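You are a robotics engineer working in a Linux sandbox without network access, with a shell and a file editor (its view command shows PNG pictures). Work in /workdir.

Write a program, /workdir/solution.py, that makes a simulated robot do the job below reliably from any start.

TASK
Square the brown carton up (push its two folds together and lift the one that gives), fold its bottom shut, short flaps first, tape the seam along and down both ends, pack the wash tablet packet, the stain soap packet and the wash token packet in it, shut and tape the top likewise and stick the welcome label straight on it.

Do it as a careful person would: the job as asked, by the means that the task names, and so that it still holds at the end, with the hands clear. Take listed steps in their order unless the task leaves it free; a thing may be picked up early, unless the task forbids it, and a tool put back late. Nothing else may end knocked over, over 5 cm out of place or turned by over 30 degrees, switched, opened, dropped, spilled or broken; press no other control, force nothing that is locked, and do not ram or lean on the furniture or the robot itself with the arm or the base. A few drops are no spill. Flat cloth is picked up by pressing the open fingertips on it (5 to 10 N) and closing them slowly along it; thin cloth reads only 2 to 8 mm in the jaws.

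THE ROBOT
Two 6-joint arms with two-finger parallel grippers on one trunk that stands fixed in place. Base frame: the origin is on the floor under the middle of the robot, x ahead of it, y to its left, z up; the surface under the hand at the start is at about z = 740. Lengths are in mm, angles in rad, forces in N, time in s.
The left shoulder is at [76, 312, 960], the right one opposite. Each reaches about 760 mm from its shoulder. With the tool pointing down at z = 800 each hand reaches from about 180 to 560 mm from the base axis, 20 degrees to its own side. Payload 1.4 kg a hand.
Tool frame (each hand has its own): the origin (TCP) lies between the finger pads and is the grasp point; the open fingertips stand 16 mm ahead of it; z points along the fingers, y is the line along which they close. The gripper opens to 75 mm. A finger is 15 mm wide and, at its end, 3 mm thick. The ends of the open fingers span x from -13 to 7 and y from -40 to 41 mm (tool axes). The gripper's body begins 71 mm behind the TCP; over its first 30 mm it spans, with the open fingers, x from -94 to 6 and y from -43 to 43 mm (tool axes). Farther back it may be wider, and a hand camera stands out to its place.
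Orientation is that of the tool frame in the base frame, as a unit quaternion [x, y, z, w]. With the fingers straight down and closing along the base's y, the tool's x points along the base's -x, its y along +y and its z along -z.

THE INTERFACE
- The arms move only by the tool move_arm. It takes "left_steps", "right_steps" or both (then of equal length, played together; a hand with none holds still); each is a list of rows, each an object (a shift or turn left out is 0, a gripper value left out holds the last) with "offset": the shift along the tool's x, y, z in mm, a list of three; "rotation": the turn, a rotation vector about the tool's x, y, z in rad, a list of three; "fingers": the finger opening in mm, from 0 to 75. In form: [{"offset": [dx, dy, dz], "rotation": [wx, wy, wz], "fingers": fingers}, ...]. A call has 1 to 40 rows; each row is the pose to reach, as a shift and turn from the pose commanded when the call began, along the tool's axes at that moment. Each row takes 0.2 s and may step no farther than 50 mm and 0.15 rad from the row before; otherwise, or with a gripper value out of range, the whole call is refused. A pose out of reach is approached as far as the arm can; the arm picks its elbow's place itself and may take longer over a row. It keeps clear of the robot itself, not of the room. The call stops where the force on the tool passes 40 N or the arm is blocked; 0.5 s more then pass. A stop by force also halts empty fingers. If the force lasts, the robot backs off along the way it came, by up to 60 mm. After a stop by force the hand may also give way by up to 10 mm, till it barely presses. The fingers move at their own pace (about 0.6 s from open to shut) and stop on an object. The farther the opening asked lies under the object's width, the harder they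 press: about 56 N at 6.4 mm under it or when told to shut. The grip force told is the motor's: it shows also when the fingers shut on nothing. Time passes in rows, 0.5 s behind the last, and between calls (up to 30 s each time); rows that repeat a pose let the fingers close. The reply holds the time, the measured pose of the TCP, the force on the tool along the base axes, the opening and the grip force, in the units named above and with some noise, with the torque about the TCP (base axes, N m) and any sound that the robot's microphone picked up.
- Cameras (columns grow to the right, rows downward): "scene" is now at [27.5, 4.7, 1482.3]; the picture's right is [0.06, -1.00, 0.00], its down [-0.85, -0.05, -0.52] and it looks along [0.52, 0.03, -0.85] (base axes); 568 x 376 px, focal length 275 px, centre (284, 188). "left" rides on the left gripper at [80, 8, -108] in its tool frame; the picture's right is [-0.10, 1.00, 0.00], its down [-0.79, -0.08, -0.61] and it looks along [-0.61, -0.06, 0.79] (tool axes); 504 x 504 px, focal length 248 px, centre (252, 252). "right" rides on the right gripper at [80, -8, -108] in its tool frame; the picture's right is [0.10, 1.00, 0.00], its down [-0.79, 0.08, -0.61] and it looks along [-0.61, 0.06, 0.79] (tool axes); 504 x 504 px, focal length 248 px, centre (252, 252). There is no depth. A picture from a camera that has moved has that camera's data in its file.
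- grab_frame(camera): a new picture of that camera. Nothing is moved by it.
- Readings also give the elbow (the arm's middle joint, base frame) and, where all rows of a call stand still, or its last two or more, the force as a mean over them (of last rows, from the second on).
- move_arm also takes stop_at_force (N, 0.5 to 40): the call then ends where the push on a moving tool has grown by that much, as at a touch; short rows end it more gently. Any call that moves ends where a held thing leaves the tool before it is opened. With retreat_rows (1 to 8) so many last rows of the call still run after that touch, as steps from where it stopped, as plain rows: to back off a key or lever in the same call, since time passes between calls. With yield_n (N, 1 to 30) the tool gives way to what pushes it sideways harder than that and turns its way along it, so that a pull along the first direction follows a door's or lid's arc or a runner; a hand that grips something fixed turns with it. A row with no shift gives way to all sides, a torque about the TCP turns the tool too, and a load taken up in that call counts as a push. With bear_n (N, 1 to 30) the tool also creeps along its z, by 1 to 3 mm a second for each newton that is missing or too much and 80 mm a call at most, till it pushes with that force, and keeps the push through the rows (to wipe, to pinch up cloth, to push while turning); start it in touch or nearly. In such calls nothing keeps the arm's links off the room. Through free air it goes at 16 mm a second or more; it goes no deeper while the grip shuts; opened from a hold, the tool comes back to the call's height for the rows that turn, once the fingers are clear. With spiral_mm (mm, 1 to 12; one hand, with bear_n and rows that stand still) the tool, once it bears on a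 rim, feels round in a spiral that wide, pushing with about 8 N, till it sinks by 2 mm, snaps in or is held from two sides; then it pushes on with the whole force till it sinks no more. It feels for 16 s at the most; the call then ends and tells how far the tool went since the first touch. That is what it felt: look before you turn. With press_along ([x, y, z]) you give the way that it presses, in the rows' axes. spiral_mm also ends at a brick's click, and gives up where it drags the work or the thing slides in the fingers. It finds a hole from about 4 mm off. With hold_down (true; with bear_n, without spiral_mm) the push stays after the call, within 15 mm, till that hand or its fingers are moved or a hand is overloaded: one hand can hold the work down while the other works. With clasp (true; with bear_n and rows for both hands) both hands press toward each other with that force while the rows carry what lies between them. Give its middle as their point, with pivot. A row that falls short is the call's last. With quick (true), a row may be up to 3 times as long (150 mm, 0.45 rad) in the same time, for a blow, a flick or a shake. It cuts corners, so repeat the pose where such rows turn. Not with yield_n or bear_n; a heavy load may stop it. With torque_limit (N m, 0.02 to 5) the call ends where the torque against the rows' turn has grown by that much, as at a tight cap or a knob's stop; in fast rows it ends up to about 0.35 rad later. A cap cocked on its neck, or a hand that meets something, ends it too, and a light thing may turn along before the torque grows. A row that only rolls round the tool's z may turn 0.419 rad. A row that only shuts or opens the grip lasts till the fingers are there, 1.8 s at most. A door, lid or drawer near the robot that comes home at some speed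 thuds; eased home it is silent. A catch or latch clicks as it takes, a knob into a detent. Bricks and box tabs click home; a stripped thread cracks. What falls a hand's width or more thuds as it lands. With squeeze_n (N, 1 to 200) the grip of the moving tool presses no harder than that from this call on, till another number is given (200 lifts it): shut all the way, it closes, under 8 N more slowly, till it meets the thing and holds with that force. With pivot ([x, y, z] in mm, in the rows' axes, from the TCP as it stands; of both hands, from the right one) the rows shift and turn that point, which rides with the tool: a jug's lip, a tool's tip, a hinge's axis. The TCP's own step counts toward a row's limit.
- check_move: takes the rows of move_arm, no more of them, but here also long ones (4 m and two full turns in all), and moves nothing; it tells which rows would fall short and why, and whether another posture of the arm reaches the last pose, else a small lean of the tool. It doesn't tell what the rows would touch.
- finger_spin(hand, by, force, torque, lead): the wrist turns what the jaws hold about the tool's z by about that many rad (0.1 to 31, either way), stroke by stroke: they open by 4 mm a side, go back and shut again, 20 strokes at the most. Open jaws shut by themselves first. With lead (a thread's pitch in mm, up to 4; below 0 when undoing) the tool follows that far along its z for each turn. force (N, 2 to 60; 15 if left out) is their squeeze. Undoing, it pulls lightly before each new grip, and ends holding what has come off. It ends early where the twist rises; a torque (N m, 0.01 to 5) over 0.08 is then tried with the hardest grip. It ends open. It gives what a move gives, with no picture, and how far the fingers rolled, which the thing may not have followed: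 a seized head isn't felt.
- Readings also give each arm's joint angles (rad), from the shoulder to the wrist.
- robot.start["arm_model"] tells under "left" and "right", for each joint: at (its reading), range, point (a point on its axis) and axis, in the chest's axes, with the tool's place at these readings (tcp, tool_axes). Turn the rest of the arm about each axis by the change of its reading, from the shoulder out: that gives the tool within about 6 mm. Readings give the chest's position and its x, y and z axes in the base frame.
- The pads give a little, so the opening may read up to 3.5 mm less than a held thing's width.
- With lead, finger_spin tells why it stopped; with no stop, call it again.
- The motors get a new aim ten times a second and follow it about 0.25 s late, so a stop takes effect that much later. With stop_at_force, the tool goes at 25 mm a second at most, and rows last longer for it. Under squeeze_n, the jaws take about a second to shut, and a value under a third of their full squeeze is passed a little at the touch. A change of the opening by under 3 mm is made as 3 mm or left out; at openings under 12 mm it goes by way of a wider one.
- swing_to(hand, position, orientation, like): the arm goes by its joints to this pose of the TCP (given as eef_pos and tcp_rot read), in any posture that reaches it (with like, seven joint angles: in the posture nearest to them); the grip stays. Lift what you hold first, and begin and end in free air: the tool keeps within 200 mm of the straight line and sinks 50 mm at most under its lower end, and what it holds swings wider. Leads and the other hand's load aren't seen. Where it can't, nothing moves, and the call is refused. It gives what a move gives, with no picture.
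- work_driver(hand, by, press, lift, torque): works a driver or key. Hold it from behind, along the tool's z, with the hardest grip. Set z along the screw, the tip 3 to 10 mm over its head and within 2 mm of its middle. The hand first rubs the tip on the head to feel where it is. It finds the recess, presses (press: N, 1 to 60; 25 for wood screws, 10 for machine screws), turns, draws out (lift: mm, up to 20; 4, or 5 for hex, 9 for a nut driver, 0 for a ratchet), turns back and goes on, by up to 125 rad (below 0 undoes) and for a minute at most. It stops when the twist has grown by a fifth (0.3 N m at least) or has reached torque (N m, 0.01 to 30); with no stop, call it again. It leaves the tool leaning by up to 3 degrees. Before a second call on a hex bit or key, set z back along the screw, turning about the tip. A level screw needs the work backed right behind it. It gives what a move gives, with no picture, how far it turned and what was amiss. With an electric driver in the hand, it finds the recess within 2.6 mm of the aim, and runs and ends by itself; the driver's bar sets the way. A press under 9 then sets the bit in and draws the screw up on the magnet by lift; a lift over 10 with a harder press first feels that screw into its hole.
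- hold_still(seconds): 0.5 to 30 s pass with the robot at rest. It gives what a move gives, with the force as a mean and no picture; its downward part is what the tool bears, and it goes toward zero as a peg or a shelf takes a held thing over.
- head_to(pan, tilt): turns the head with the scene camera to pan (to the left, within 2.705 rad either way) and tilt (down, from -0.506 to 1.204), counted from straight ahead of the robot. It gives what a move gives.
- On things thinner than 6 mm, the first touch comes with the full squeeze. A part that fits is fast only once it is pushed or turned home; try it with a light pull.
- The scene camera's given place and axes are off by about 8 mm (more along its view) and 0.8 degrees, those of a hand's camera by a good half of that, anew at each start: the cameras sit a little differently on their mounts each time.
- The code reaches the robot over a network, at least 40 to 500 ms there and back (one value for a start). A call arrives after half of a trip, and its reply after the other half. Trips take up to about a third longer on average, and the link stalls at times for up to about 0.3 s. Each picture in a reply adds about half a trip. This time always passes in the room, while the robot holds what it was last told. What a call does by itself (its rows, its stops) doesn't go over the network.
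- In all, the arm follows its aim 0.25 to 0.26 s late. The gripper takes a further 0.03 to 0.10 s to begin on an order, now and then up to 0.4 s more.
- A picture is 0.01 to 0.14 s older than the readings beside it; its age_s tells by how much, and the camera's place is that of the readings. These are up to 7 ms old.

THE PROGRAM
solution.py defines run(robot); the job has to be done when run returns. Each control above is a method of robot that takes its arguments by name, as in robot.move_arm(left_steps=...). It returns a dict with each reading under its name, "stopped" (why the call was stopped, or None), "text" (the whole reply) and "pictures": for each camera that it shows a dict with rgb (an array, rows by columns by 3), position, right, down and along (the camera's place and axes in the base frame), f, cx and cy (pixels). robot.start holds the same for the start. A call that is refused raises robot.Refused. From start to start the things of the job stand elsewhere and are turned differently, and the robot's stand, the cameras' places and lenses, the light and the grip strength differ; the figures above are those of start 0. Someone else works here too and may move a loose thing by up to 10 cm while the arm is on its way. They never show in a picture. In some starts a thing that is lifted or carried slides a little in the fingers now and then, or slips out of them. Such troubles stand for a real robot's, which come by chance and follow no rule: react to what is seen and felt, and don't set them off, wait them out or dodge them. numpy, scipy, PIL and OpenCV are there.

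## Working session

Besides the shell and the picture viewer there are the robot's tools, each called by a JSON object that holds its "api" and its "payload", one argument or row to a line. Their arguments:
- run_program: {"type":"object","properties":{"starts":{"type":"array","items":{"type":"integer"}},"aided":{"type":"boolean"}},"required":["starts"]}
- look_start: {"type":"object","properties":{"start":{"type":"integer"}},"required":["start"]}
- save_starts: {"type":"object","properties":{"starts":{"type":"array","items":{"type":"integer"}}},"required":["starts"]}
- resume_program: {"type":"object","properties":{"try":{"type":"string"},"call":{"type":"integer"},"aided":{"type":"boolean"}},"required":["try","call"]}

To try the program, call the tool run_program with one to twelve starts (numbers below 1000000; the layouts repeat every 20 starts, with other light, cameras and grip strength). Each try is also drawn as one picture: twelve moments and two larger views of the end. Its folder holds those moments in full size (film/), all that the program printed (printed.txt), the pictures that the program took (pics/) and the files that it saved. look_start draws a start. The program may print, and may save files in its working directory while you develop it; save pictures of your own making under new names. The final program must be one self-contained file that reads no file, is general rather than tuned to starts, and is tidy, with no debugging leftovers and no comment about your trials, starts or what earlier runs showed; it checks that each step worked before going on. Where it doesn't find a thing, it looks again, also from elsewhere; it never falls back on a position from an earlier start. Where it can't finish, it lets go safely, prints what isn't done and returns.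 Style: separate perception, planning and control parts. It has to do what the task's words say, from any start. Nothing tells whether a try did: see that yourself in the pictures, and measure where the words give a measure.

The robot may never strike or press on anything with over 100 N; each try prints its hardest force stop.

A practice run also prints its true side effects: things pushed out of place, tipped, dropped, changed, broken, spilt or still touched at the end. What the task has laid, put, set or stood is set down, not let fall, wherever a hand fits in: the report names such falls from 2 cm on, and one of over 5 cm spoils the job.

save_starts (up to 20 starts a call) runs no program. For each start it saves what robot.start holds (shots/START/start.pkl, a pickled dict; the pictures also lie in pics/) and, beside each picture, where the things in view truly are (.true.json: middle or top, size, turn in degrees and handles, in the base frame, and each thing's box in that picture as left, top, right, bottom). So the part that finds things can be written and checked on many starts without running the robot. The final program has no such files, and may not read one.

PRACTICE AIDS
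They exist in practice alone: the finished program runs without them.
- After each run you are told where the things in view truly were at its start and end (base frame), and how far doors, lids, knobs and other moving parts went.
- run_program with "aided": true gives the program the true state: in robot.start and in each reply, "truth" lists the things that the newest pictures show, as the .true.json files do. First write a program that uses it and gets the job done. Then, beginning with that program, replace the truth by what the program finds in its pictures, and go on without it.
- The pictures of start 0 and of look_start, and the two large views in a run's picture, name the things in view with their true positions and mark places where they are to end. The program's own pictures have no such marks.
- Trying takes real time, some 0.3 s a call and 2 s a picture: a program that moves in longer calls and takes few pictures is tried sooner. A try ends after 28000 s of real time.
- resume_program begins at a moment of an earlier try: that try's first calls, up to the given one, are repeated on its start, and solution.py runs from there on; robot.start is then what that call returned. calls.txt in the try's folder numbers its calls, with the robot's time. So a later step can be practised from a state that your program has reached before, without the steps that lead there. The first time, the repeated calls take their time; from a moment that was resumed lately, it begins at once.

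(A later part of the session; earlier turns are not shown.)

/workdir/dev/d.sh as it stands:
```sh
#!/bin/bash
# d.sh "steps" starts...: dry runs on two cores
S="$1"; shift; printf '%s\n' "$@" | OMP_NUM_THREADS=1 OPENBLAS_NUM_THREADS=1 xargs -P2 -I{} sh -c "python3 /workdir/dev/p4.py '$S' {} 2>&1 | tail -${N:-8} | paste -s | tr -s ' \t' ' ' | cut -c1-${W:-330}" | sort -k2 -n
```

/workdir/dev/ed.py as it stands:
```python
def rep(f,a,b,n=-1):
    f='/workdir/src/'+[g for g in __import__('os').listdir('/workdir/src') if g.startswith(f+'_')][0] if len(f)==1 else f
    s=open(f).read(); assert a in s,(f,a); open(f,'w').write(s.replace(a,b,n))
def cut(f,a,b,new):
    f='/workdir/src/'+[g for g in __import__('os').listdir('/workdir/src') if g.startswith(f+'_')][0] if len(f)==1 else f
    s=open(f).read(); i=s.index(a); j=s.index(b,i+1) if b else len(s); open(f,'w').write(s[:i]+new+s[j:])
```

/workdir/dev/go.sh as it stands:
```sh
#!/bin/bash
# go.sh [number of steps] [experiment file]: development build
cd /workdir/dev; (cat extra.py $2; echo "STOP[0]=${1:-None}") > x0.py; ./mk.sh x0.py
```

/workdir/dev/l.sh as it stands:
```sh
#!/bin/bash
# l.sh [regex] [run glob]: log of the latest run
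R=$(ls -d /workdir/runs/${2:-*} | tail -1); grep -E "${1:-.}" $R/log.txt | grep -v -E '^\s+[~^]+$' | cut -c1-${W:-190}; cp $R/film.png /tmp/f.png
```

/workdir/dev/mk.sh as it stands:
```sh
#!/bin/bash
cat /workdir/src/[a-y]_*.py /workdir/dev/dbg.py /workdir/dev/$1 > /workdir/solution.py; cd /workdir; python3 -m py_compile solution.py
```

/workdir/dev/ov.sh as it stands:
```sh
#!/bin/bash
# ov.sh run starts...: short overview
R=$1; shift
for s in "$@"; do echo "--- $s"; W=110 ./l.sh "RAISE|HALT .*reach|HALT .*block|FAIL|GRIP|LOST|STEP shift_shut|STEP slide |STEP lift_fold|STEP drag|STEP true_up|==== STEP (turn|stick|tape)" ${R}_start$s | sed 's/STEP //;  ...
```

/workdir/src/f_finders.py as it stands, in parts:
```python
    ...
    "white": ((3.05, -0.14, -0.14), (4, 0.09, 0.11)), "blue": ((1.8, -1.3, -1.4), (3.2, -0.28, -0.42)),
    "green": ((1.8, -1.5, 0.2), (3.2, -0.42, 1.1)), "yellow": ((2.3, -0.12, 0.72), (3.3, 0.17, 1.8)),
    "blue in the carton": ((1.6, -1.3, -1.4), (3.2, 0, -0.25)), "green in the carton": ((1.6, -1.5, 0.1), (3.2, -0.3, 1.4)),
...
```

```bash
cd /workdir/dev; python3 - <<'E'
from ed import *
rep('f','"yellow": ((2.3, -0.12, 0.72), (3.3, 0.17, 1.8))','"yellow": ((2.3, -0.12, 0.5), (3.4, 0.17, 1.8))')
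E
cd /workdir; cat src/w_run.py src/r_job.py src/g_checks.py
```

```text
class Job(PacketWork, TapeWork, LabelWork):
    """The steps in their order. Each checks its result and can be begun again after trouble."""

    def steps(self):
        packing = [("pack the " + packet.name, functools.partial(self.pack, packet)) for packet in PACKETS]
        return [("find the things", self.eyes.survey), ("make room", self.make_room),
                ("square the carton up", self.square_up), ("stand the carton up", self.stand_up),
                ("fold the bottom shut", self.fold_shut), ("tape the bottom", self.tape_seam),
                ("turn the carton over", self.turn_over), *packing,
                ("fold the top shut", self.fold_shut), ("tape the top", self.tape_seam),
                ("put the tape gun back", self.return_gun), ("stick the label on", self.stick_label)]

    def make_room(self):
        self.stations = Stations(self.scene, self.arms, self.carton)
        self.clear_packets()

    def attempt(self, name, step):
        """Do a step, beginning it again after trouble. Returns whether it is done."""
        for again in range(4):
            try:
                if again:
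                    self.recover()
                if self.stations and set(self.eyes.review()) & set(PACKETS):
                    self.clear_packets()
                step()
                return True
            except Exception as trouble:
                print("Trouble (%s): %s." % (name, trouble))
        return False

    def let_go(self):
        """Get the hands off the work and put down what they hold, but for the peeled label. Returns what they have lost."""
        control, lost = self.control, []
        for arm in self.arms:
            if arm.emptied():
                lost.append(arm.holding)
                arm.holding = None
            if clearance(arm.balls(), self.scene.blocks()) < 15:
                control.ease_off(arm, None if arm.holding else {arm: max(arm.width, 20)})
        for arm in self.arms:
            if arm.holding not in (None, PEELED):
                with contextlib.suppress(Trouble):
                    control.travel(arm.other, rest_pose(arm.other))
                self.put_back(arm)
        return lost

    def recover(self):
        """Free the hands and look for the things again."""
        for thing in self.let_go():
            try:
                self.eyes.locate(thing)
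            except Trouble:
                if thing is GUN:        # a packet may have fallen into the carton
                    raise
        if self.stations:
            with contextlib.suppress(Trouble):      # a step that may have tipped the carton looks for it in all stances
                pose = self.eyes.locate(self.carton)
                if self.carton.shape[[2, 4]].min() > 45 * DEG and not seam_taped(self.eyes.views, pose @ self.carton.middle()):
                    for arm in self.arms:
                        self.gauge_long_flap(arm)

    def withdraw(self):
        """Leave the hands empty and clear of everything."""
        for action in (self.let_go, functools.partial(self.eyes.stand_back, rest_pose, OPEN)):
            try:
                action()
            except Exception as trouble:
                print("Trouble (clear the hands): %s." % trouble)


def run(robot):
    job = Job(robot)
    steps = job.steps()
    while steps and job.attempt(*steps[0]):
        del steps[0]
    job.withdraw()
    print("Not done: %s." % ", ".join(name for name, _ in steps) if steps else "Done.")


# ======================================================================================================================
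# The job
# ======================================================================================================================


class Worker:
    """What all steps share: the scene, the arms, the eyes, and ways of getting hands to a thing."""

    def __init__(self, robot):
        self.scene, self.carton = Scene(), Carton()
        self.control = Control(robot, self.scene)
        self.eyes = Eyes(self.control, self.carton)
        self.left, self.right = self.arms = self.control.arms
        self.stations = None
        self.taken_from = {}        # for each thing, the poses from which it has been picked up

    def around(self, *things):
        """The blocks to keep off while working on some things."""
        return self.scene.blocks(things + ("table",))

    def span(self):
        """How far the two hands' fingertips are from each other."""
        return np.linalg.norm(self.left.tip() - self.right.tip())

    def ways(self, moves, work, *things):
        return {move.arm: move.path(work, self.around(*things)) for move in moves}

    def mark(self, moves, work, *things):
        return min(move.best(work, self.around(*things), None, HOPELESS)[0] for move in moves)

    def low_route(self, thing, goal):
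        """The way of a small thing to a goal: just over the table or, if packets are in the way, just over them."""
        scene, start = self.scene, self.scene.poses[thing]
        low = (thing, self.carton) if self.carton.flat() else (thing,)
        way = shift(0, 0, 14) @ slide_route(thing, start, goal, self.around(*low), scene.table, 20)
        if clearance(carry_balls(way[1:-1], thing.balls()), self.around(*low)).min() < 5:
            way = shift(0, 0, 48) @ slide_route(thing, start, goal, self.around(*low, *PACKETS), scene.table, 20)
        return np.r_[start[None], way, goal[None]]

    def go_to_start(self, paths, opening):
        """Bring hands to where their paths begin; a hand that is in the way goes to rest first."""
        control = self.control
        for arm, path in paths.items():
            needed = arm.balls(arm.joints(path if arm.other not in paths else path[:1])).reshape(-1, 4)
            if ball_gap(needed, arm.other.balls()) < 40:
                control.travel(arm.other, rest_pose(arm.other))
            control.travel(arm, path[0], opening[arm] if isinstance(opening, dict) else opening)

    def take(self, arm, thing, pose):
        """Close a hand on a packet or the gun at a tool pose."""
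        control = self.control
        control.follow({arm: pose}, 10)
        control.settle({arm: pose})
        control.grip([arm], 0, squeeze_n=thing.squeeze)
        if not -7 < arm.width - thing.width < 5:
            control.grip([arm], OPEN)
            control.lift([arm], 60)
            self.eyes.locate(thing)
            raise Trouble("the %s was missed" % thing.name)
        self.taken_from.setdefault(thing, []).append(self.scene.poses.pop(thing))
        meant, reached = inv(self.taken_from[thing][-1]) @ np.array([pose, arm.pose()])
        arm.holding, arm.grip = thing, moved_to(meant, [reached[0, 3], meant[1, 3], reached[2, 3]])     # the jaws centre it

    def set_down(self, arm, goal, opening):
        """Lower what a hand holds from just above a pose until it stands, and let go."""
        control, thing, pose = self.control, arm.holding, goal @ arm.grip
        control.settle({arm: shift(0, 0, 12) @ pose}, 3)
        control.follow({arm: shift(0, 0, -12) @ control.aim(arm)}, 5)
        if arm.emptied():
            raise Trouble("the %s has slipped out of the hand" % thing.name)
        arm.holding, self.scene.poses[thing] = None, goal
        control.follow({arm: arm.pressing(pose, -EZ)}, 5)
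        control.grip([arm], opening)

    def put_back(self, arm):
        """Lay what a hand holds down where it was picked up."""
        control, thing = self.control, arm.holding
        spot = self.taken_from[thing][-1]
        control.travel(arm, shift(0, 0, 70) @ spot @ arm.grip, step=25)
        control.follow({arm: shift(0, 0, 12) @ spot @ arm.grip}, 10)
        self.set_down(arm, spot, thing.opening)
        control.lift([arm], 70)
        self.eyes.confirm(thing, [arm])

    def carrying_mark(self, arm, thing, spot):
        """How easy it is for a hand to take a packet or the gun to a spot."""
        if gap_between(spot, self.scene.poses[thing])[0] == 0:
            return 1.0
        return self.mark([carrying_move(arm, thing, self.low_route(thing, spot))], HERE, thing)

    def carry_low(self, arm, thing, spot):
        """Take a packet or the gun to a spot, hardly lifting it."""
        def plan(pose):
            return self.ways([carrying_move(arm, thing, self.low_route(thing, spot))], HERE, thing)

        path = self.approach(thing, plan, thing.opening)[arm]
        self.take(arm, thing, path[1])
        self.control.follow({arm: np.r_[path[2:-2], [shift(0, 0, 14) @ spot @ arm.grip]]}, 15)
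        self.set_down(arm, spot, thing.opening)
        self.control.lift([arm], 60)

    def approach(self, thing, plan, opening=0.0):
        """Go to the start of the paths that plan(pose of the thing) gives, and see that the thing is still there."""
        for _ in range(4):
            pose = self.scene.poses[thing]
            paths = plan(pose)
            self.go_to_start(paths, opening)
            if not self.eyes.glance(thing, paths):
                self.eyes.locate(thing)
            elif np.less(gap_between(pose, self.scene.poses[thing]), (10, 0.09)).all():
                return {arm: self.scene.poses[thing] @ inv(pose) @ path for arm, path in paths.items()}
        raise Trouble("the %s does not stay where it is seen" % thing.name)


def part(paths, which):
    return {arm: path[which] for arm, path in paths.items()}


def dragging(arm, path, load):
    """Commands that press the fingertips down along a path and overcome the friction of what they drag."""
    ahead = unit(np.gradient(place(path @ TIP), axis=0) + 1e-6)
    return np.r_[arm.pressing(path[:1], -load * EZ), arm.pressing(path, load * (0.5 * ahead - EZ))]


# ======================================================================================================================
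# Perception: telling whether a step has worked
# ======================================================================================================================


def colour_share(views, points, colours, behind=()):
    """The greatest share of some points that has one of some colours, in any view that shows a good part of them."""
    found = [view.sample(coloured(view, colours), view.project(points))[view.shows(points, behind)] for view in views]
    return max((shown.mean() for shown in found if len(shown) > len(points) / 3), default=0.0)


def gone(view, thing, pose, behind):
    """Whether bare table shows where a thing should be."""
    drawn = silhouette(view, thing.outline(pose)) & open_to_view(view, behind)
    return drawn.sum() > 40 and coloured(view, ["table"])[drawn].mean() > 0.4


def likeliest(views, shapes, table, behind, last):
    """Of some shapes that the carton may have, the one that fits the views best, and its pose."""
    fits = {shape: fit for shape in shapes if (fit := find(views, shape, table, behind, last))}
    if not fits:
        raise Trouble("the carton is not to be found")
    shape = max(fits, key=lambda shape: fits[shape][2])
    shape.reshape(fits[shape][1])
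    return shape, fits[shape][0]


def flat_or_open(views, table, behind, last):
    """Shape and pose of the lying carton after a try at opening it. If it has hardly opened, it is as flat as it was."""
    shapes = Carton("lying", 6), Carton("lying", 50), Carton("lying", 75)
    for shape in shapes:
        shape.expect(corner=(shape.shape[0] / DEG, 6 if shape.flat() else 10))
    shape, pose = likeliest(views, shapes, table, behind, last)
    return Carton() if shape.shape[0] < 6 * DEG else shape, pose


def open_tube(views, table, behind, last):
    """Shape and pose of the tube, which lies or stands; when it stands, its other corner is the one that counts."""
    shapes = Carton("lying", 70), Carton("on flaps", 104), Carton("on flaps", 118)
    for shape in shapes:
        shape.expect(corner=(shape.shape[0] / DEG, 10), long=(0, 4), short=(0, 4))
    return likeliest(views, shapes, table, behind, facing_right(last))


def short_flaps_in(view, middle):
    """Whether both short flaps lie level, bright against the dark gap between them. `middle` has its y away from the camera."""
    def brightness(xs):
        points = carry(middle, [(x, y, SHORT_HINGE) for x in xs for y in (12, 22, 32, 42)])
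        return np.median(view.sample(view.tones, view.project(points))[:, 0])

    return all(brightness(end * np.array([50, 58, 66])) - brightness(end * np.array([8, 14, 20])) > 0.25 for end in (1, -1))


def long_flap_fold(views, carton, pose, flap, behind):
    """The angle by which a long flap of the standing carton is folded in, judged by where its rim shows best."""
    def support(angle):
        blocks = carton.outline(pose, (angle - carton.shape[flap]) * np.eye(5)[flap])
        own = blocks.pop(3 * flap - 2)
        rims = [Outline(view, view.pose, [own], blocks + behind, 3) for view in views]
        return sum((rim.likely.max(1) - 0.25) @ (rim.local[:, 2] > -0.4) for rim in rims)

    return max(np.arange(-12, 93, 4) * DEG, key=support)


def seam_taped(views, middle):
    """Whether tape lies on both long flaps all along the seam."""
    return all(colour_share(views, carry(middle, [(x, y, LONG_HINGE + 2) for x in np.linspace(-95, 95, 20)]), ["tape"]) > 0.8 for y in (-8, 8))


def half_shut(views, table, behind, last):
    """Shape and pose of the carton with one taped end: on its open flaps, on an end wall or on its bottom."""
    on_flaps, on_end, on_bottom = shapes = Carton("on flaps", 90, 90), Carton("on end", 90, 90), Carton("on bottom", 90)
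    on_bottom.expect(corner=(90, 4), long=(0, 4), short=(0, 4))
    shape, pose = likeliest(views, shapes, table, behind, facing_ahead(last))
    if shape is not on_end:
        shape = on_flaps if seam_taped(views, pose @ on_flaps.middle()) else on_bottom
    return shape, pose


def shows_inside(view, packet, middle):
    """Whether a packet's colour shows through the mouth of the open carton."""
    mouth = silhouette(view, [Block(middle @ shift(0, 0, SHORT_HINGE), (LONG, SHORT, 1))])
    return np.sum(mouth & coloured(view, [packet.colours[0] + " in the carton"])) > 60
```

```bash
cd /workdir/dev; ./go.sh; N=3 W=200 timeout 500 ./d.sh 20 10 13 2>&1 | tail -12
```

```text
== 10 [540 320 81] [440 380 103] [360 320 60] gun [ 501 -535 -4] [ 470 -550 41] calls 449
 [480 380 169] [387 292 45] [360 400 168] gun [ 467 -532 -10] [ 445 -550 35] calls 438
```

{"api": "run_program", "payload": {
  "starts": [47,48,49,50,51,52,53,54],
  "aided": true
}}

```text
start 47: the program ran to its end; ended at 1297 s after 818 calls; force stops 0; side effects: none; picture: runs/112_start47/film.png
truly, at the start (base frame, mm): brown carton middle [390.0, 8.0, 742.0], turned -74.0 degrees; wash tablet packet middle [590.0, 48.0, 758.0], turned -78.0 degrees; brown carton inside top [347.0, -4.0, 818.0], turned -74.0 degrees; stain soap packet middle [366.0, 242.0, 755.0], turned -95.0 degrees; wash token packet middle [494.0, 202.0, 755.0], turned 11.0 degrees; welcome label middle [596.0, -309.0, 815.0], turned -103.0 degrees; brown carton front bottom flap middle [305.0, -16.0, 742.0], turned to 0.0 degrees (shut 90.0, open 0.0); brown carton back bottom flap middle [346.0, -161.0, 751.0], turned to 0.0 degrees (shut 90.0, open 0.0); brown carton left bottom flap middle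 [299.0, 18.0, 748.0], turned to 0.0 degrees (shut 90.0, open 0.0); brown carton back wall middle [431.0, -136.0, 751.0], turned to 178.0 degrees (shut 90.0, open 0.0); brown carton left wall middle [381.0, 42.0, 748.0], turned to 2.0 degrees (shut 90.0, open 0.0); brown carton left top flap middle [462.0, 65.0, 748.0], turned to 0.0 degrees (shut 90.0, open 0.0); brown carton front top flap middle [476.0, 32.0, 742.0], turned to 0.0 degrees (shut 90.0, open 0.0); brown carton back top flap middle [517.0, -112.0, 751.0], turned to 0.0 degrees (shut 90.0, open 0.0)
truly, at the end (base frame, mm): brown carton middle [362.0, 202.0, 792.0], turned 9.0 degrees; welcome label middle [369.0, 164.0, 845.0], turned -81.0 degrees; brown carton front top flap middle [368.0, 164.0, 843.0], turned to 90.3 degrees (shut 90.0, open 0.0); red tape gun middle [452.0, -512.0, 769.0], turned 3.0 degrees; brown carton left top flap middle [304.0, 116.0, 838.0], turned to 91.0 degrees (shut 90.0, open 0.0); brown carton back top flap middle [386.0, 89.0, 843.0], turned to 90.2 degrees (shut 90.0, open 0.0); label feeder middle [622.0, -315.0, 777.0], turned -103.0 degrees
truly, parts that move: brown carton front bottom flap turns from 90 (shut) to 0 (open) degrees: 0 at the start, -0.3 to 90.4 on the way, 90.1 at the end; brown carton back bottom flap turns from 90 (shut) to 0 (open) degrees: 0 at the start, -2.9 to 90.4 on the way, 90 at the end; brown carton left bottom flap turns from 90 (shut) to 0 (open) degrees: 0 at the start, -0.2 to 167.9 on the way, 89.9 at the end; brown carton back wall turns from 90 (shut) to 0 (open) degrees: 178 at the start, 45 to 178 on the way, 92.6 at the end; brown carton left wall turns from 90 (shut) to 0 (open) degrees: 2 at the start, 2 to 135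 on the way, 87.4 at the end; brown carton left top flap turns from 90 (shut) to 0 (open) degrees: 0 at the start, 0 to 165.6 on the way, 91 at the end; brown carton front top flap turns from 90 (shut) to 0 (open) degrees: 0 at the start, -2 to 90.4 on the way, 90.3 at the end; brown carton back top flap turns from 90 (shut) to 0 (open) degrees: 0 at the start, -2.5 to 90.3 on the way, 90.2 at the end
Trouble (stick the label on): a move ended early: right hand out of reach, approached as far as the arm can: row 6 (row 6: the arm would meet the other arm; short by 5.0 mm and 0.0 rad).
Done.

start 48: the program ran to its end; ended at 1258 s after 802 calls; force stops 1, the hardest at 40 N; side effects: none; picture: runs/112_start48/film.png
truly, at the start (base frame, mm): wash tablet packet middle [575.0, 414.0, 758.0], turned -31.0 degrees; brown carton inside top [431.0, 97.0, 818.0], turned -90.0 degrees; stain soap packet middle [348.0, 355.0, 755.0], turned 94.0 degrees; wash token packet middle [683.0, 122.0, 755.0], turned -36.0 degrees; welcome label middle [590.0, -235.0, 815.0], turned -90.0 degrees; brown carton left bottom flap middle [391.0, 132.0, 748.0], turned to 0.0 degrees (shut 90.0, open 0.0); brown carton back bottom flap middle [387.0, -53.0, 751.0], turned to 0.0 degrees (shut 90.0, open 0.0); brown carton front bottom flap middle [387.0, 97.0, 742.0], turned to 0.0 degrees (shut 90.0, open 0.0); brown carton left wall middle [476.0, 132.0, 748.0], turned to 2.0 degrees (shut 90.0, open 0.0); brown carton back wall middle [476.0, -53.0, 751.0], turned to 178.0 degrees (shut 90.0, open 0.0); brown carton left top flap middle [561.0, 132.0, 748.0], turned to 0.0 degrees (shut 90.0, open 0.0); brown carton front top flap middle [565.0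, 97.0, 742.0], turned to 0.0 degrees (shut 90.0, open 0.0); brown carton back top flap middle [564.0, -53.0, 751.0], turned to 0.0 degrees (shut 90.0, open 0.0); label feeder middle [616.0, -235.0, 777.0], turned -90.0 degrees
truly, at the end (base frame, mm): brown carton middle [407.0, 162.0, 792.0], turned 11.0 degrees; welcome label middle [416.0, 122.0, 845.0], turned -78.0 degrees; red tape gun middle [506.0, -387.0, 769.0], turned -2.0 degrees; brown carton front top flap middle [414.0, 124.0, 843.0], turned to 90.3 degrees (shut 90.0, open 0.0); brown carton left top flap middle [353.0, 74.0, 838.0], turned to 92.1 degrees (shut 90.0, open 0.0)
truly, parts that move: brown carton left bottom flap turns from 90 (shut) to 0 (open) degrees: 0 at the start, -0.2 to 166.4 on the way, 89.9 at the end; brown carton back bottom flap turns from 90 (shut) to 0 (open) degrees: 0 at the start, -2.5 to 90.4 on the way, 90 at the end; brown carton front bottom flap turns from 90 (shut) to 0 (open) degrees: 0 at the start, -0.3 to 90.4 on the way, 90 at the end; brown carton left wall turns from 90 (shut) to 0 (open) degrees: 2 at the start, 2 to 135 on the way, 87.4 at the end; brown carton back wall turns from 90 (shut) to 0 (open) degrees: 178 at the start, 45 to 178 on the way, 92.6 at the end; brown carton left top flap turns from 90 (shut) to 0 (open) degrees: 0 at the start, 0 to 165.5 on the way, 92.1 at the end; brown carton front top flap turns from 90 (shut) to 0 (open) degrees: 0 at the start, -2.4 to 90.4 on the way, 90.3 at the end; brown carton back top flap turns from 90 (shut) to 0 (open) degrees: 0 at the start, -1.6 to 90.3 on the way, 90.1 at the end
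Done.

start 49: the program ran to its end; ended at 1358 s after 766 calls; force stops 0; side effects: none; picture: runs/112_start49/film.png
truly, at the start (base frame, mm): brown carton middle [343.0, 38.0, 742.0], turned -77.0 degrees; wash tablet packet middle [454.0, 390.0, 758.0], turned 51.0 degrees; brown carton inside top [299.0, 29.0, 818.0], turned -77.0 degrees; stain soap packet middle [581.0, 218.0, 755.0], turned -74.0 degrees; wash token packet middle [429.0, 257.0, 755.0], turned 173.0 degrees; welcome label middle [575.0, -240.0, 815.0], turned -100.0 degrees; brown carton back bottom flap middle [289.0, -127.0, 751.0], turned to 0.0 degrees (shut 90.0, open 0.0); brown carton back wall middle [376.0, -108.0, 751.0], turned to 178.0 degrees (shut 90.0, open 0.0); brown carton back top flap middle [462.0, -88.0, 751.0], turned to 0.0 degrees (shut 90.0, open 0.0); brown carton front bottom flap middle [256.0, 19.0, 742.0], turned to 0.0 degrees (shut 90.0, open 0.0); brown carton left bottom flap middle [252.0, 54.0, 748.0], turned to 0.0 degrees (shut 90.0, open 0.0); brown carton left wall middle [335.0, 73.0, 748.0], turned to 2.0 degrees (shut 90.0, open 0.0); brown carton front top flap middle [429.0, 58.0, 742.0], turned to 0.0 degrees (shut 90.0, open 0.0); brown carton left top flap middle [418.0, 91.0, 748.0], turned to 0.0 degrees (shut 90.0, open 0.0); label feeder middle [601.0, -245.0, 777.0], turned -100.0 degrees
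truly, at the end (base frame, mm): brown carton middle [375.0, 141.0, 792.0], turned 12.0 degrees; welcome label middle [385.0, 102.0, 845.0], turned -78.0 degrees; red tape gun middle [450.0, -473.0, 769.0], turned -16.0 degrees; brown carton front top flap middle [383.0, 104.0, 843.0], turned to 90.3 degrees (shut 90.0, open 0.0); label feeder middle [601.0, -245.0, 777.0], turned -100.0 degrees
truly, parts that move: brown carton back bottom flap turns from 90 (shut) to 0 (open) degrees: 0 at the start, -3.5 to 90.4 on the way, 90 at the end; brown carton back wall turns from 90 (shut) to 0 (open) degrees: 178 at the start, 45 to 178 on the way, 92.6 at the end; brown carton back top flap turns from 90 (shut) to 0 (open) degrees: 0 at the start, -2.8 to 90.3 on the way, 90.2 at the end; brown carton front bottom flap turns from 90 (shut) to 0 (open) degrees: 0 at the start, -0.4 to 90.5 on the way, 90 at the end; brown carton left bottom flap turns from 90 (shut) to 0 (open) degrees: 0 at the start, 0 to 169.5 on the way, 89.9 at the end; brown carton left wall turns from 90 (shut) to 0 (open) degrees: 2 at the start, 2 to 135 on the way, 87.4 at the end; brown carton front top flap turns from 90 (shut) to 0 (open) degrees: 0 at the start, -2.9 to 90.4 on the way, 90.3 at the end; brown carton left top flap turns from 90 (shut) to 0 (open) degrees: 0 at the start, 0 to 165.5 on the way, 92.6 at the end
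Done.

start 50: the program ran to its end; ended at 1674 s after 998 calls; force stops 0; side effects: none; picture: runs/112_start50/film.png
truly, at the start (base frame, mm): brown carton middle [495.0, -30.0, 742.0], turned -90.0 degrees; wash tablet packet middle [522.0, 213.0, 758.0], turned -114.0 degrees; brown carton inside top [450.0, -30.0, 818.0], turned -90.0 degrees; stain soap packet middle [630.0, 168.0, 755.0], turned 88.0 degrees; wash token packet middle [678.0, 66.0, 755.0], turned 59.0 degrees; welcome label middle [590.0, -385.0, 815.0], turned -90.0 degrees; brown carton back bottom flap middle [406.0, -180.0, 751.0], turned to 0.0 degrees (shut 90.0, open 0.0); brown carton back wall middle [495.0, -180.0, 751.0], turned to 178.0 degrees (shut 90.0, open 0.0); brown carton front bottom flap middle [406.0, -30.0, 742.0], turned to 0.0 degrees (shut 90.0, open 0.0); brown carton left bottom flap middle [410.0, 5.0, 748.0], turned to 0.0 degrees (shut 90.0, open 0.0); brown carton left wall middle [495.0, 5.0, 748.0], turned to 2.0 degrees (shut 90.0, open 0.0); brown carton back top flap middle [584.0, -180.0, 751.0], turned to 0.0 degrees (shut 90.0, open 0.0); brown carton front top flap middle [584.0, -30.0, 742.0], turned to 0.0 degrees (shut 90.0, open 0.0); brown carton left top flap middle [580.0, 5.0, 748.0], turned to 0.0 degrees (shut 90.0, open 0.0); label feeder middle [616.0, -385.0, 777.0], turned -90.0 degrees; red tape gun middle [504.0, -538.0, 769.0], turned -2.0 degrees
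truly, at the end (base frame, mm): brown carton middle [454.0, 43.0, 792.0], turned -168.0 degrees; welcome label middle [424.0, 151.0, 845.0], turned -78.0 degrees; brown carton back top flap middle [423.0, 155.0, 843.0], turned to 90.4 degrees (shut 90.0, open 0.0); brown carton back wall middle [416.0, 192.0, 792.0], turned to 92.6 degrees (shut 90.0, open 0.0); red tape gun middle [504.0, -540.0, 769.0], turned -2.0 degrees; brown carton right top flap middle [362.0, 104.0, 835.0], turned to 95.8 degrees (shut 90.0, open 0.0); label feeder middle [616.0, -385.0, 777.0], turned -90.0 degrees; brown carton front top flap middle [446.0, 81.0, 843.0], turned to 90.3 degrees (shut 90.0, open 0.0)
truly, parts that move: brown carton back bottom flap turns from 90 (shut) to 0 (open) degrees: 0 at the start, -3.4 to 90.4 on the way, 90 at the end; brown carton back wall turns from 90 (shut) to 0 (open) degrees: 178 at the start, 45 to 178 on the way, 92.6 at the end; brown carton front bottom flap turns from 90 (shut) to 0 (open) degrees: 0 at the start, -0.3 to 90.5 on the way, 90 at the end; brown carton left bottom flap turns from 90 (shut) to 0 (open) degrees: 0 at the start, -0.4 to 163.7 on the way, 89.7 at the end; brown carton left wall turns from 90 (shut) to 0 (open) degrees: 2 at the start, 2 to 135 on the way, 87.4 at the end; brown carton back top flap turns from 90 (shut) to 0 (open) degrees: 0 at the start, -1.6 to 90.5 on the way, 90.4 at the end; brown carton front top flap turns from 90 (shut) to 0 (open) degrees: 0 at the start, -1.7 to 90.4 on the way, 90.3 at the end; brown carton left top flap turns from 90 (shut) to 0 (open) degrees: 0 at the start, 0 to 161 on the way, 92.8 at the end
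Trouble (pack the wash tablet packet): the wash tablet packet was missed.
Trouble (fold the top shut): a long flap has not stayed bent.
Done.

start 51: the program ran to its end; ended at 1555 s after 804 calls; force stops 0; side effects: none; picture: runs/112_start51/film.png
truly, at the start (base frame, mm): brown carton middle [404.0, 8.0, 742.0], turned -83.0 degrees; wash tablet packet middle [559.0, 221.0, 758.0], turned -11.0 degrees; brown carton inside top [360.0, 2.0, 818.0], turned -83.0 degrees; stain soap packet middle [412.0, 208.0, 755.0], turned 120.0 degrees; wash token packet middle [583.0, 114.0, 755.0], turned -42.0 degrees; welcome label middle [376.0, -319.0, 815.0], turned -84.0 degrees; brown carton back bottom flap middle [335.0, -152.0, 751.0], turned to 0.0 degrees (shut 90.0, open 0.0); brown carton back wall middle [423.0, -141.0, 751.0], turned to 178.0 degrees (shut 90.0, open 0.0); brown carton front bottom flap middle [316.0, -4.0, 742.0], turned to 0.0 degrees (shut 90.0, open 0.0); brown carton left bottom flap middle [316.0, 32.0, 748.0], turned to 0.0 degrees (shut 90.0, open 0.0); brown carton left wall middle [400.0, 42.0, 748.0], turned to 2.0 degrees (shut 90.0, open 0.0); brown carton back top flap middle [512.0, -130.0, 751.0], turned to 0.0 degrees (shut 90.0, open 0.0); label feeder middle [402.0, -316.0, 777.0], turned -84.0 degrees; brown carton front top flap middle [492.0, 19.0, 742.0], turned to 0.0 degrees (shut 90.0, open 0.0); brown carton left top flap middle [484.0, 53.0, 748.0], turned to 0.0 degrees (shut 90.0, open 0.0)
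truly, at the end (base frame, mm): brown carton middle [474.0, 111.0, 792.0], turned -74.0 degrees; welcome label middle [372.0, 77.0, 845.0], turned 16.0 degrees; label feeder middle [402.0, -316.0, 777.0], turned -84.0 degrees; red tape gun middle [496.0, -513.0, 769.0], turned 2.0 degrees; brown carton left top flap middle [383.0, 158.0, 835.0], turned to 96.1 degrees (shut 90.0, open 0.0); brown carton left wall middle [371.0, 194.0, 792.0], turned to 87.4 degrees (shut 90.0, open 0.0); brown carton front top flap middle [438.0, 101.0, 843.0], turned to 90.4 degrees (shut 90.0, open 0.0); brown carton back top flap middle [365.0, 73.0, 843.0], turned to 90.3 degrees (shut 90.0, open 0.0)
truly, parts that move: brown carton back bottom flap turns from 90 (shut) to 0 (open) degrees: 0 at the start, -3.3 to 90.5 on the way, 90 at the end; brown carton back wall turns from 90 (shut) to 0 (open) degrees: 178 at the start, 45 to 178 on the way, 92.6 at the end; brown carton front bottom flap turns from 90 (shut) to 0 (open) degrees: 0 at the start, 0 to 90.5 on the way, 90.1 at the end; brown carton left bottom flap turns from 90 (shut) to 0 (open) degrees: 0 at the start, -0.4 to 171.7 on the way, 89.9 at the end; brown carton left wall turns from 90 (shut) to 0 (open) degrees: 2 at the start, 2 to 135 on the way, 87.4 at the end; brown carton back top flap turns from 90 (shut) to 0 (open) degrees: 0 at the start, -2.7 to 90.4 on the way, 90.3 at the end; brown carton front top flap turns from 90 (shut) to 0 (open) degrees: 0 at the start, -2.3 to 90.5 on the way, 90.4 at the end; brown carton left top flap turns from 90 (shut) to 0 (open) degrees: 0 at the start, 0 to 165.9 on the way, 96.1 at the end
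Done.

start 52: the program ran to its end; ended at 1386 s after 816 calls; force stops 0; side effects: none; picture: runs/112_start52/film.png
truly, at the start (base frame, mm): brown carton middle [425.0, 180.0, 742.0], turned -101.0 degrees; wash tablet packet middle [461.0, 400.0, 758.0], turned -92.0 degrees; brown carton inside top [381.0, 189.0, 818.0], turned -101.0 degrees; stain soap packet middle [345.0, 424.0, 755.0], turned 143.0 degrees; wash token packet middle [207.0, 299.0, 755.0], turned 116.0 degrees; welcome label middle [547.0, -224.0, 815.0], turned -82.0 degrees; brown carton back bottom flap middle [308.0, 50.0, 751.0], turned to 0.0 degrees (shut 90.0, open 0.0); brown carton back wall middle [395.0, 33.0, 751.0], turned to 178.0 degrees (shut 90.0, open 0.0); brown carton left bottom flap middle [348.0, 231.0, 748.0], turned to 0.0 degrees (shut 90.0, open 0.0); brown carton front bottom flap middle [338.0, 197.0, 742.0], turned to 0.0 degrees (shut 90.0, open 0.0); brown carton back top flap middle [482.0, 15.0, 751.0], turned to 0.0 degrees (shut 90.0, open 0.0); brown carton left wall middle [432.0, 214.0, 748.0], turned to 2.0 degrees (shut 90.0, open 0.0); brown carton front top flap middle [512.0, 162.0, 742.0], turned to 0.0 degrees (shut 90.0, open 0.0); brown carton left top flap middle [515.0, 197.0, 748.0], turned to 0.0 degrees (shut 90.0, open 0.0); label feeder middle [573.0, -220.0, 777.0], turned -82.0 degrees; leaflet middle [676.0, 176.0, 873.0], turned -105.0 degrees
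truly, at the end (base frame, mm): brown carton middle [374.0, 70.0, 792.0], turned 177.0 degrees; welcome label middle [366.0, 119.0, 845.0], turned -92.0 degrees; red tape gun middle [426.0, -401.0, 769.0], turned 7.0 degrees; brown carton back top flap middle [373.0, 186.0, 843.0], turned to 90.4 degrees (shut 90.0, open 0.0); brown carton back wall middle [374.0, 224.0, 792.0], turned to 92.6 degrees (shut 90.0, open 0.0); brown carton right top flap middle [300.0, 152.0, 835.0], turned to 96.5 degrees (shut 90.0, open 0.0); brown carton front top flap middle [375.0, 108.0, 843.0], turned to 90.4 degrees (shut 90.0, open 0.0); brown carton left wall middle [486.0, 142.0, 792.0], turned to 87.4 degrees (shut 90.0, open 0.0); brown carton right wall middle [262.0, 152.0, 792.0], turned to 87.4 degrees (shut 90.0, open 0.0); label feeder middle [573.0, -220.0, 777.0], turned -82.0 degrees
truly, parts that move: brown carton back bottom flap turns from 90 (shut) to 0 (open) degrees: 0 at the start, -3.8 to 90.5 on the way, 90.1 at the end; brown carton back wall turns from 90 (shut) to 0 (open) degrees: 178 at the start, 45 to 178 on the way, 92.6 at the end; brown carton left bottom flap turns from 90 (shut) to 0 (open) degrees: 0 at the start, 0 to 170.5 on the way, 89.7 at the end; brown carton front bottom flap turns from 90 (shut) to 0 (open) degrees: 0 at the start, 0 to 90.5 on the way, 90.1 at the end; brown carton back top flap turns from 90 (shut) to 0 (open) degrees: 0 at the start, -2.6 to 90.5 on the way, 90.4 at the end; brown carton left wall turns from 90 (shut) to 0 (open) degrees: 2 at the start, 2 to 135 on the way, 87.4 at the end; brown carton front top flap turns from 90 (shut) to 0 (open) degrees: 0 at the start, -2.9 to 90.4 on the way, 90.4 at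 the end; brown carton left top flap turns from 90 (shut) to 0 (open) degrees: 0 at the start, 0 to 164.6 on the way, 94.5 at the end
Done.

start 53: the program ran to its end; ended at 1389 s after 776 calls; force stops 0; side effects: none; picture: runs/112_start53/film.png
truly, at the start (base frame, mm): wash tablet packet middle [501.0, 210.0, 758.0], turned 169.0 degrees; brown carton inside top [412.0, 18.0, 818.0], turned -124.0 degrees; stain soap packet middle [384.0, 290.0, 755.0], turned 44.0 degrees; wash token packet middle [620.0, 72.0, 755.0], turned -12.0 degrees; welcome label middle [617.0, -336.0, 815.0], turned -84.0 degrees; brown carton back bottom flap middle [291.0, -82.0, 751.0], turned to 0.0 degrees (shut 90.0, open 0.0); brown carton back wall middle [365.0, -131.0, 751.0], turned to 178.0 degrees (shut 90.0, open 0.0); brown carton left bottom flap middle [398.0, 69.0, 748.0], turned to 0.0 degrees (shut 90.0, open 0.0); brown carton back top flap middle [438.0, -181.0, 751.0], turned to 0.0 degrees (shut 90.0, open 0.0); brown carton front bottom flap middle [375.0, 42.0, 742.0], turned to 0.0 degrees (shut 90.0, open 0.0); brown carton left wall middle [469.0, 21.0, 748.0], turned to 2.0 degrees (shut 90.0, open 0.0); brown carton front top flap middle [522.0, -58.0, 742.0], turned to 0.0 degrees (shut 90.0, open 0.0); brown carton left top flap middle [539.0, -26.0, 748.0], turned to 0.0 degrees (shut 90.0, open 0.0); label feeder middle [643.0, -333.0, 777.0], turned -84.0 degrees
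truly, at the end (base frame, mm): brown carton middle [379.0, 153.0, 792.0], turned 10.0 degrees; welcome label middle [385.0, 111.0, 845.0], turned -80.0 degrees; red tape gun middle [458.0, -536.0, 769.0], turned -9.0 degrees; brown carton front top flap middle [386.0, 115.0, 843.0], turned to 90.4 degrees (shut 90.0, open 0.0)
truly, parts that move: brown carton back bottom flap turns from 90 (shut) to 0 (open) degrees: 0 at the start, -2.5 to 90.5 on the way, 90 at the end; brown carton back wall turns from 90 (shut) to 0 (open) degrees: 178 at the start, 45 to 178 on the way, 92.6 at the end; brown carton left bottom flap turns from 90 (shut) to 0 (open) degrees: 0 at the start, -0.3 to 167.3 on the way, 89.9 at the end; brown carton back top flap turns from 90 (shut) to 0 (open) degrees: 0 at the start, -1.7 to 90.4 on the way, 90.2 at the end; brown carton front bottom flap turns from 90 (shut) to 0 (open) degrees: 0 at the start, -0.4 to 90.4 on the way, 90 at the end; brown carton left wall turns from 90 (shut) to 0 (open) degrees: 2 at the start, 2 to 135 on the way, 87.4 at the end; brown carton front top flap turns from 90 (shut) to 0 (open) degrees: 0 at the start, -2.4 to 90.5 on the way, 90.4 at the end; brown carton left top flap turns from 90 (shut) to 0 (open) degrees: 0 at the start, 0 to 164.8 on the way, 94.9 at the end
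Done.

start 54: the program ran to its end; ended at 1318 s after 784 calls; force stops 0; side effects: none; picture: runs/112_start54/film.png
truly, at the start (base frame, mm): brown carton middle [347.0, -61.0, 742.0], turned -85.0 degrees; wash tablet packet middle [373.0, 198.0, 758.0], turned 111.0 degrees; brown carton inside top [303.0, -65.0, 818.0], turned -85.0 degrees; stain soap packet middle [559.0, 298.0, 755.0], turned -155.0 degrees; wash token packet middle [264.0, 206.0, 755.0], turned 177.0 degrees; welcome label middle [557.0, -359.0, 815.0], turned -92.0 degrees; brown carton back bottom flap middle [273.0, -219.0, 751.0], turned to 0.0 degrees (shut 90.0, open 0.0); brown carton back wall middle [361.0, -210.0, 751.0], turned to 178.0 degrees (shut 90.0, open 0.0); brown carton front bottom flap middle [259.0, -69.0, 742.0], turned to 0.0 degrees (shut 90.0, open 0.0); brown carton left bottom flap middle [259.0, -34.0, 748.0], turned to 0.0 degrees (shut 90.0, open 0.0); brown carton left wall middle [344.0, -26.0, 748.0], turned to 2.0 degrees (shut 90.0, open 0.0); brown carton left top flap middle [428.0, -18.0, 748.0], turned to 0.0 degrees (shut 90.0, open 0.0); brown carton back top flap middle [450.0, -202.0, 751.0], turned to 0.0 degrees (shut 90.0, open 0.0); brown carton front top flap middle [436.0, -53.0, 742.0], turned to 0.0 degrees (shut 90.0, open 0.0); leaflet middle [708.0, -3.0, 873.0], turned -86.0 degrees; label feeder middle [583.0, -360.0, 777.0], turned -92.0 degrees
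truly, at the end (base frame, mm): brown carton middle [422.0, 30.0, 792.0], turned -170.0 degrees; welcome label middle [401.0, 140.0, 845.0], turned -81.0 degrees; brown carton back top flap middle [397.0, 143.0, 843.0], turned to 90.4 degrees (shut 90.0, open 0.0); red tape gun middle [454.0, -577.0, 769.0], turned 5.0 degrees; brown carton back wall middle [390.0, 180.0, 792.0], turned to 92.6 degrees (shut 90.0, open 0.0); label feeder middle [583.0, -360.0, 777.0], turned -92.0 degrees; brown carton right top flap middle [333.0, 94.0, 837.0], turned to 93.5 degrees (shut 90.0, open 0.0); brown carton front top flap middle [416.0, 68.0, 843.0], turned to 90.2 degrees (shut 90.0, open 0.0)
truly, parts that move: brown carton back bottom flap turns from 90 (shut) to 0 (open) degrees: 0 at the start, -3.7 to 90.5 on the way, 90.1 at the end; brown carton back wall turns from 90 (shut) to 0 (open) degrees: 178 at the start, 45 to 178 on the way, 92.6 at the end; brown carton front bottom flap turns from 90 (shut) to 0 (open) degrees: 0 at the start, 0 to 90.5 on the way, 90.1 at the end; brown carton left bottom flap turns from 90 (shut) to 0 (open) degrees: 0 at the start, -0.3 to 165.6 on the way, 89.7 at the end; brown carton left wall turns from 90 (shut) to 0 (open) degrees: 2 at the start, 2 to 135 on the way, 87.4 at the end; brown carton left top flap turns from 90 (shut) to 0 (open) degrees: 0 at the start, 0 to 162.5 on the way, 90.8 at the end; brown carton back top flap turns from 90 (shut) to 0 (open) degrees: 0 at the start, -2.5 to 90.4 on the way, 90.4 at the end; brown carton front top flap turns from 90 (shut) to 0 (open) degrees: 0 at the start, -2 to 90.3 on the way, 90.2 at the end
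Done.
```

```bash
cd /workdir/dev; ./ov.sh 112 47 48 49 50 51 52 53 54 2>&1 | cut -c1-260 | head -90
```

```text
--- 47
slide lift_fold true_up =tape the bottom G -0.5 tilt 89.6 true 89 =turn the carton over shift_shut =tape the top G -1.3 tilt 88.5 true 89 =stick the label on slide HALT right hand out of reach, approached as far as the arm can: row 6 (row 6: the arm would meet
--- 48
slide lift_fold true_up =tape the bottom G 0.6 tilt 91.2 true 90 =turn the carton over shift_shut shift_shut =tape the top G 0.2 tilt 90.8 true 90 =stick the label on slide 
--- 49
lift_fold true_up =tape the bottom G 4.2 tilt 94.3 true 94 =turn the carton over shift_shut =tape the top G 4.9 tilt 95.3 true 96 =stick the label on slide 
--- 50
drag_packet wash token packet slide lift_fold slide lift_fold slide lift_fold slide lift_fold true_up =tape the bottom G -1.0 tilt 89.5 true 90 =turn the carton over shift_shut shift_shut RAISE the wash tablet packet was missed take:2170 < lower_in:2632 < pack
--- 51
slide lift_fold true_up =tape the bottom G -0.9 tilt 89.3 true 89 =turn the carton over shift_shut =tape the top G -1.3 tilt 89.6 true 90 =stick the label on slide slide 
--- 52
drag_packet wash token packet HALT left hand out of reach, approached as far as the arm can: row 12 (row 12: the arm would meet the robot RAISE a move ended early: left hand out of reach, approached as far as the arm can: row 12 (row 12: the arm wo slide lift_
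--- 53
slide lift_fold true_up =tape the bottom G -0.8 tilt 89.3 true 89 =turn the carton over shift_shut =tape the top G -1.3 tilt 89.0 true 89 =stick the label on slide 
--- 54
slide lift_fold true_up =tape the bottom G -1.3 tilt 88.4 true 89 =turn the carton over shift_shut =tape the top G -1.0 tilt 89.7 true 90 =stick the label on slide 
```

View /workdir/runs/112_start51/film.png

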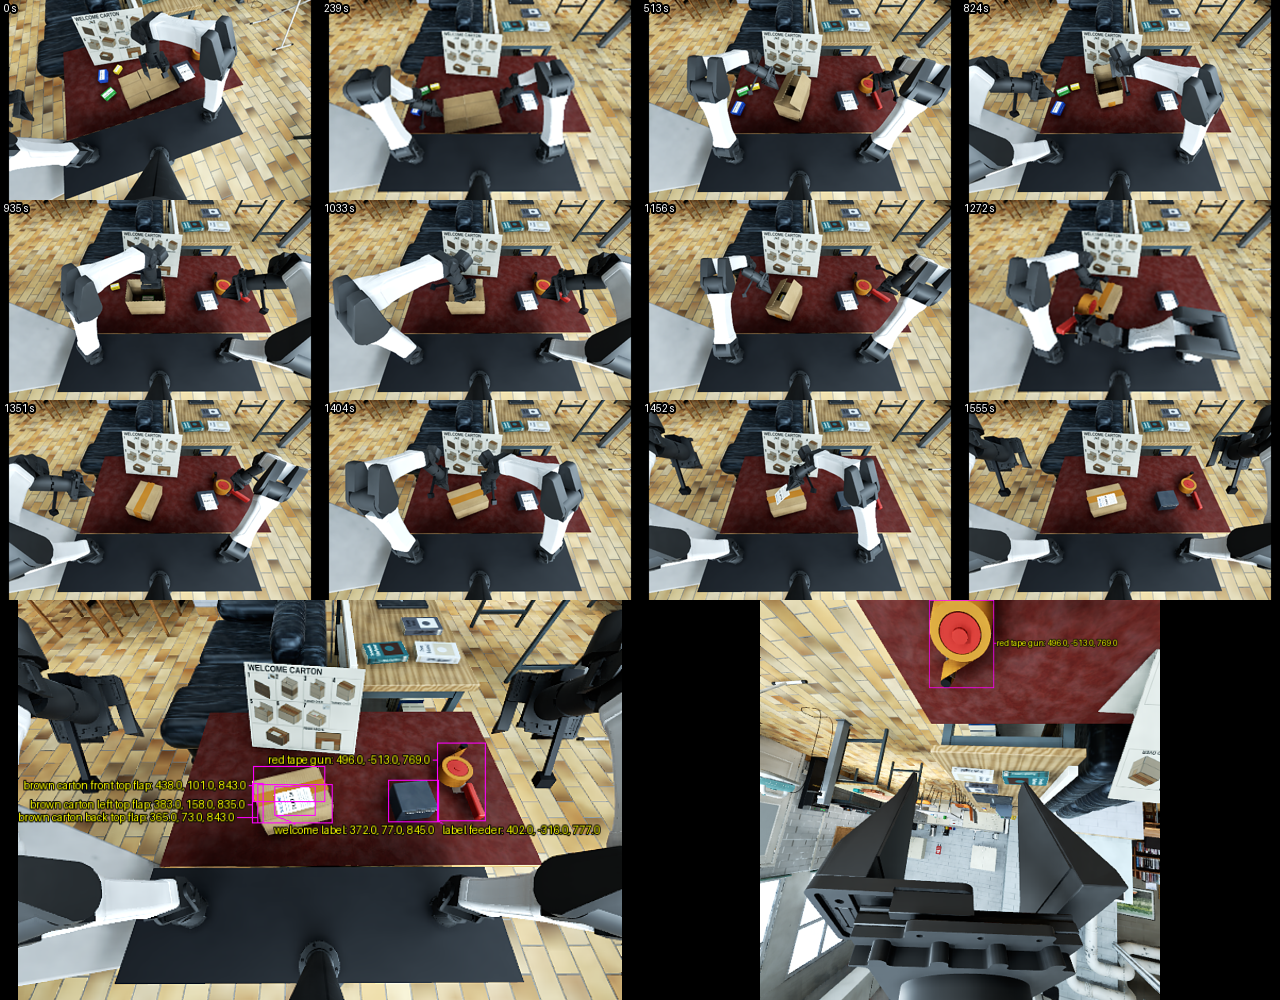

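```bash
cd /workdir/dev; cat ov.sh l.sh; ./ov.sh 112 50 52 2>&1 | cut -c1-1500; grep -n -i "force\b\|stopped" ../runs/112_start48/log.txt | head -5 | cut -c1-300; grep -n "HALT" ../runs/112_start48/log.txt | cut -c1-200
```

```text
#!/bin/bash
# ov.sh run starts...: short overview
R=$1; shift
for s in "$@"; do echo "--- $s"; W=110 ./l.sh "RAISE|HALT .*reach|HALT .*block|FAIL|GRIP|LOST|STEP shift_shut|STEP slide |STEP lift_fold|STEP drag|STEP true_up|==== STEP (turn|stick|tape)" ${R}_start$s | sed 's/STEP //; s/GRIP \[[^]]*\]/G/; s/==== /=/; s/ #[0-9]*//' | paste -s | tr -s ' \t' ' ' | cut -c1-${C:-900}; done
#!/bin/bash
# l.sh [regex] [run glob]: log of the latest run
R=$(ls -d /workdir/runs/${2:-*} | tail -1); grep -E "${1:-.}" $R/log.txt | grep -v -E '^\s+[~^]+$' | cut -c1-${W:-190}; cp $R/film.png /tmp/f.png
--- 50
drag_packet wash token packet slide lift_fold slide lift_fold slide lift_fold slide lift_fold true_up =tape the bottom G -1.0 tilt 89.5 true 90 =turn the carton over shift_shut shift_shut RAISE the wash tablet packet was missed take:2170 < lower_in:2632 < pack:2619 < step:3125 < attempt:2882 < run RAISE a long flap has not stayed bent fold_long_flap:2577 < fold_shut:2519 < step:3125 < attempt:2882 < run:31 shift_shut =tape the top G -0.6 tilt 90.5 true 91 =stick the label on slide 
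--- 52
drag_packet wash token packet HALT left hand out of reach, approached as far as the arm can: row 12 (row 12: the arm would meet the robot RAISE a move ended early: left hand out of reach, approached as far as the arm can: row 12 (row 12: the arm wo slide lift_fold slide lift_fold true_up =tape the bottom G 1.3 tilt 91.5 true 91 =turn the carton over shift_shut shift_shut =tape the top G 1.1 tilt 91.7 true 91 =stick the label on slide 
194:   HALT stopped in row 6 (right hand): the held thing left the tool; the commanded pose is now the measured one gap 90
260:   HALT stopped in row 5 (left hand): the held thing left the tool; the commanded pose is now the measured one gap 58
267:   HALT stopped in row 1 (right hand): the held thing left the tool; the commanded pose is now the measured one gap 64
273:   HALT stopped in row 1 (left hand): the held thing left the tool; the commanded pose is now the measured one gap 65
446:   HALT stopped in row 1 (right hand): the force on the tool passed its limit at 40 N (the readings are from after the stop); the commanded pose is now the measured one gap 90
194:   HALT stopped in row 6 (right hand): the held thing left the tool; the commanded pose is now the measured one gap 90
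260:   HALT stopped in row 5 (left hand): the held thing left the tool; the commanded pose is now the measured one gap 58
267:   HALT stopped in row 1 (right hand): the held thing left the tool; the commanded pose is now the measured one gap 64
273:   HALT stopped in row 1 (left hand): the held thing left the tool; the commanded pose is now the measured one gap 65
446:   HALT stopped in row 1 (right hand): the force on the tool passed its limit at 40 N (the readings are from after the stop); the commanded pose is now the measured one gap 90
888:   HALT stopped in row 5 (left hand): the held thing left the tool; the commanded pose is now the measured one gap 67
895:   HALT stopped in row 1 (left hand): the held thing left the tool; the commanded pose is now the measured one gap 71
```

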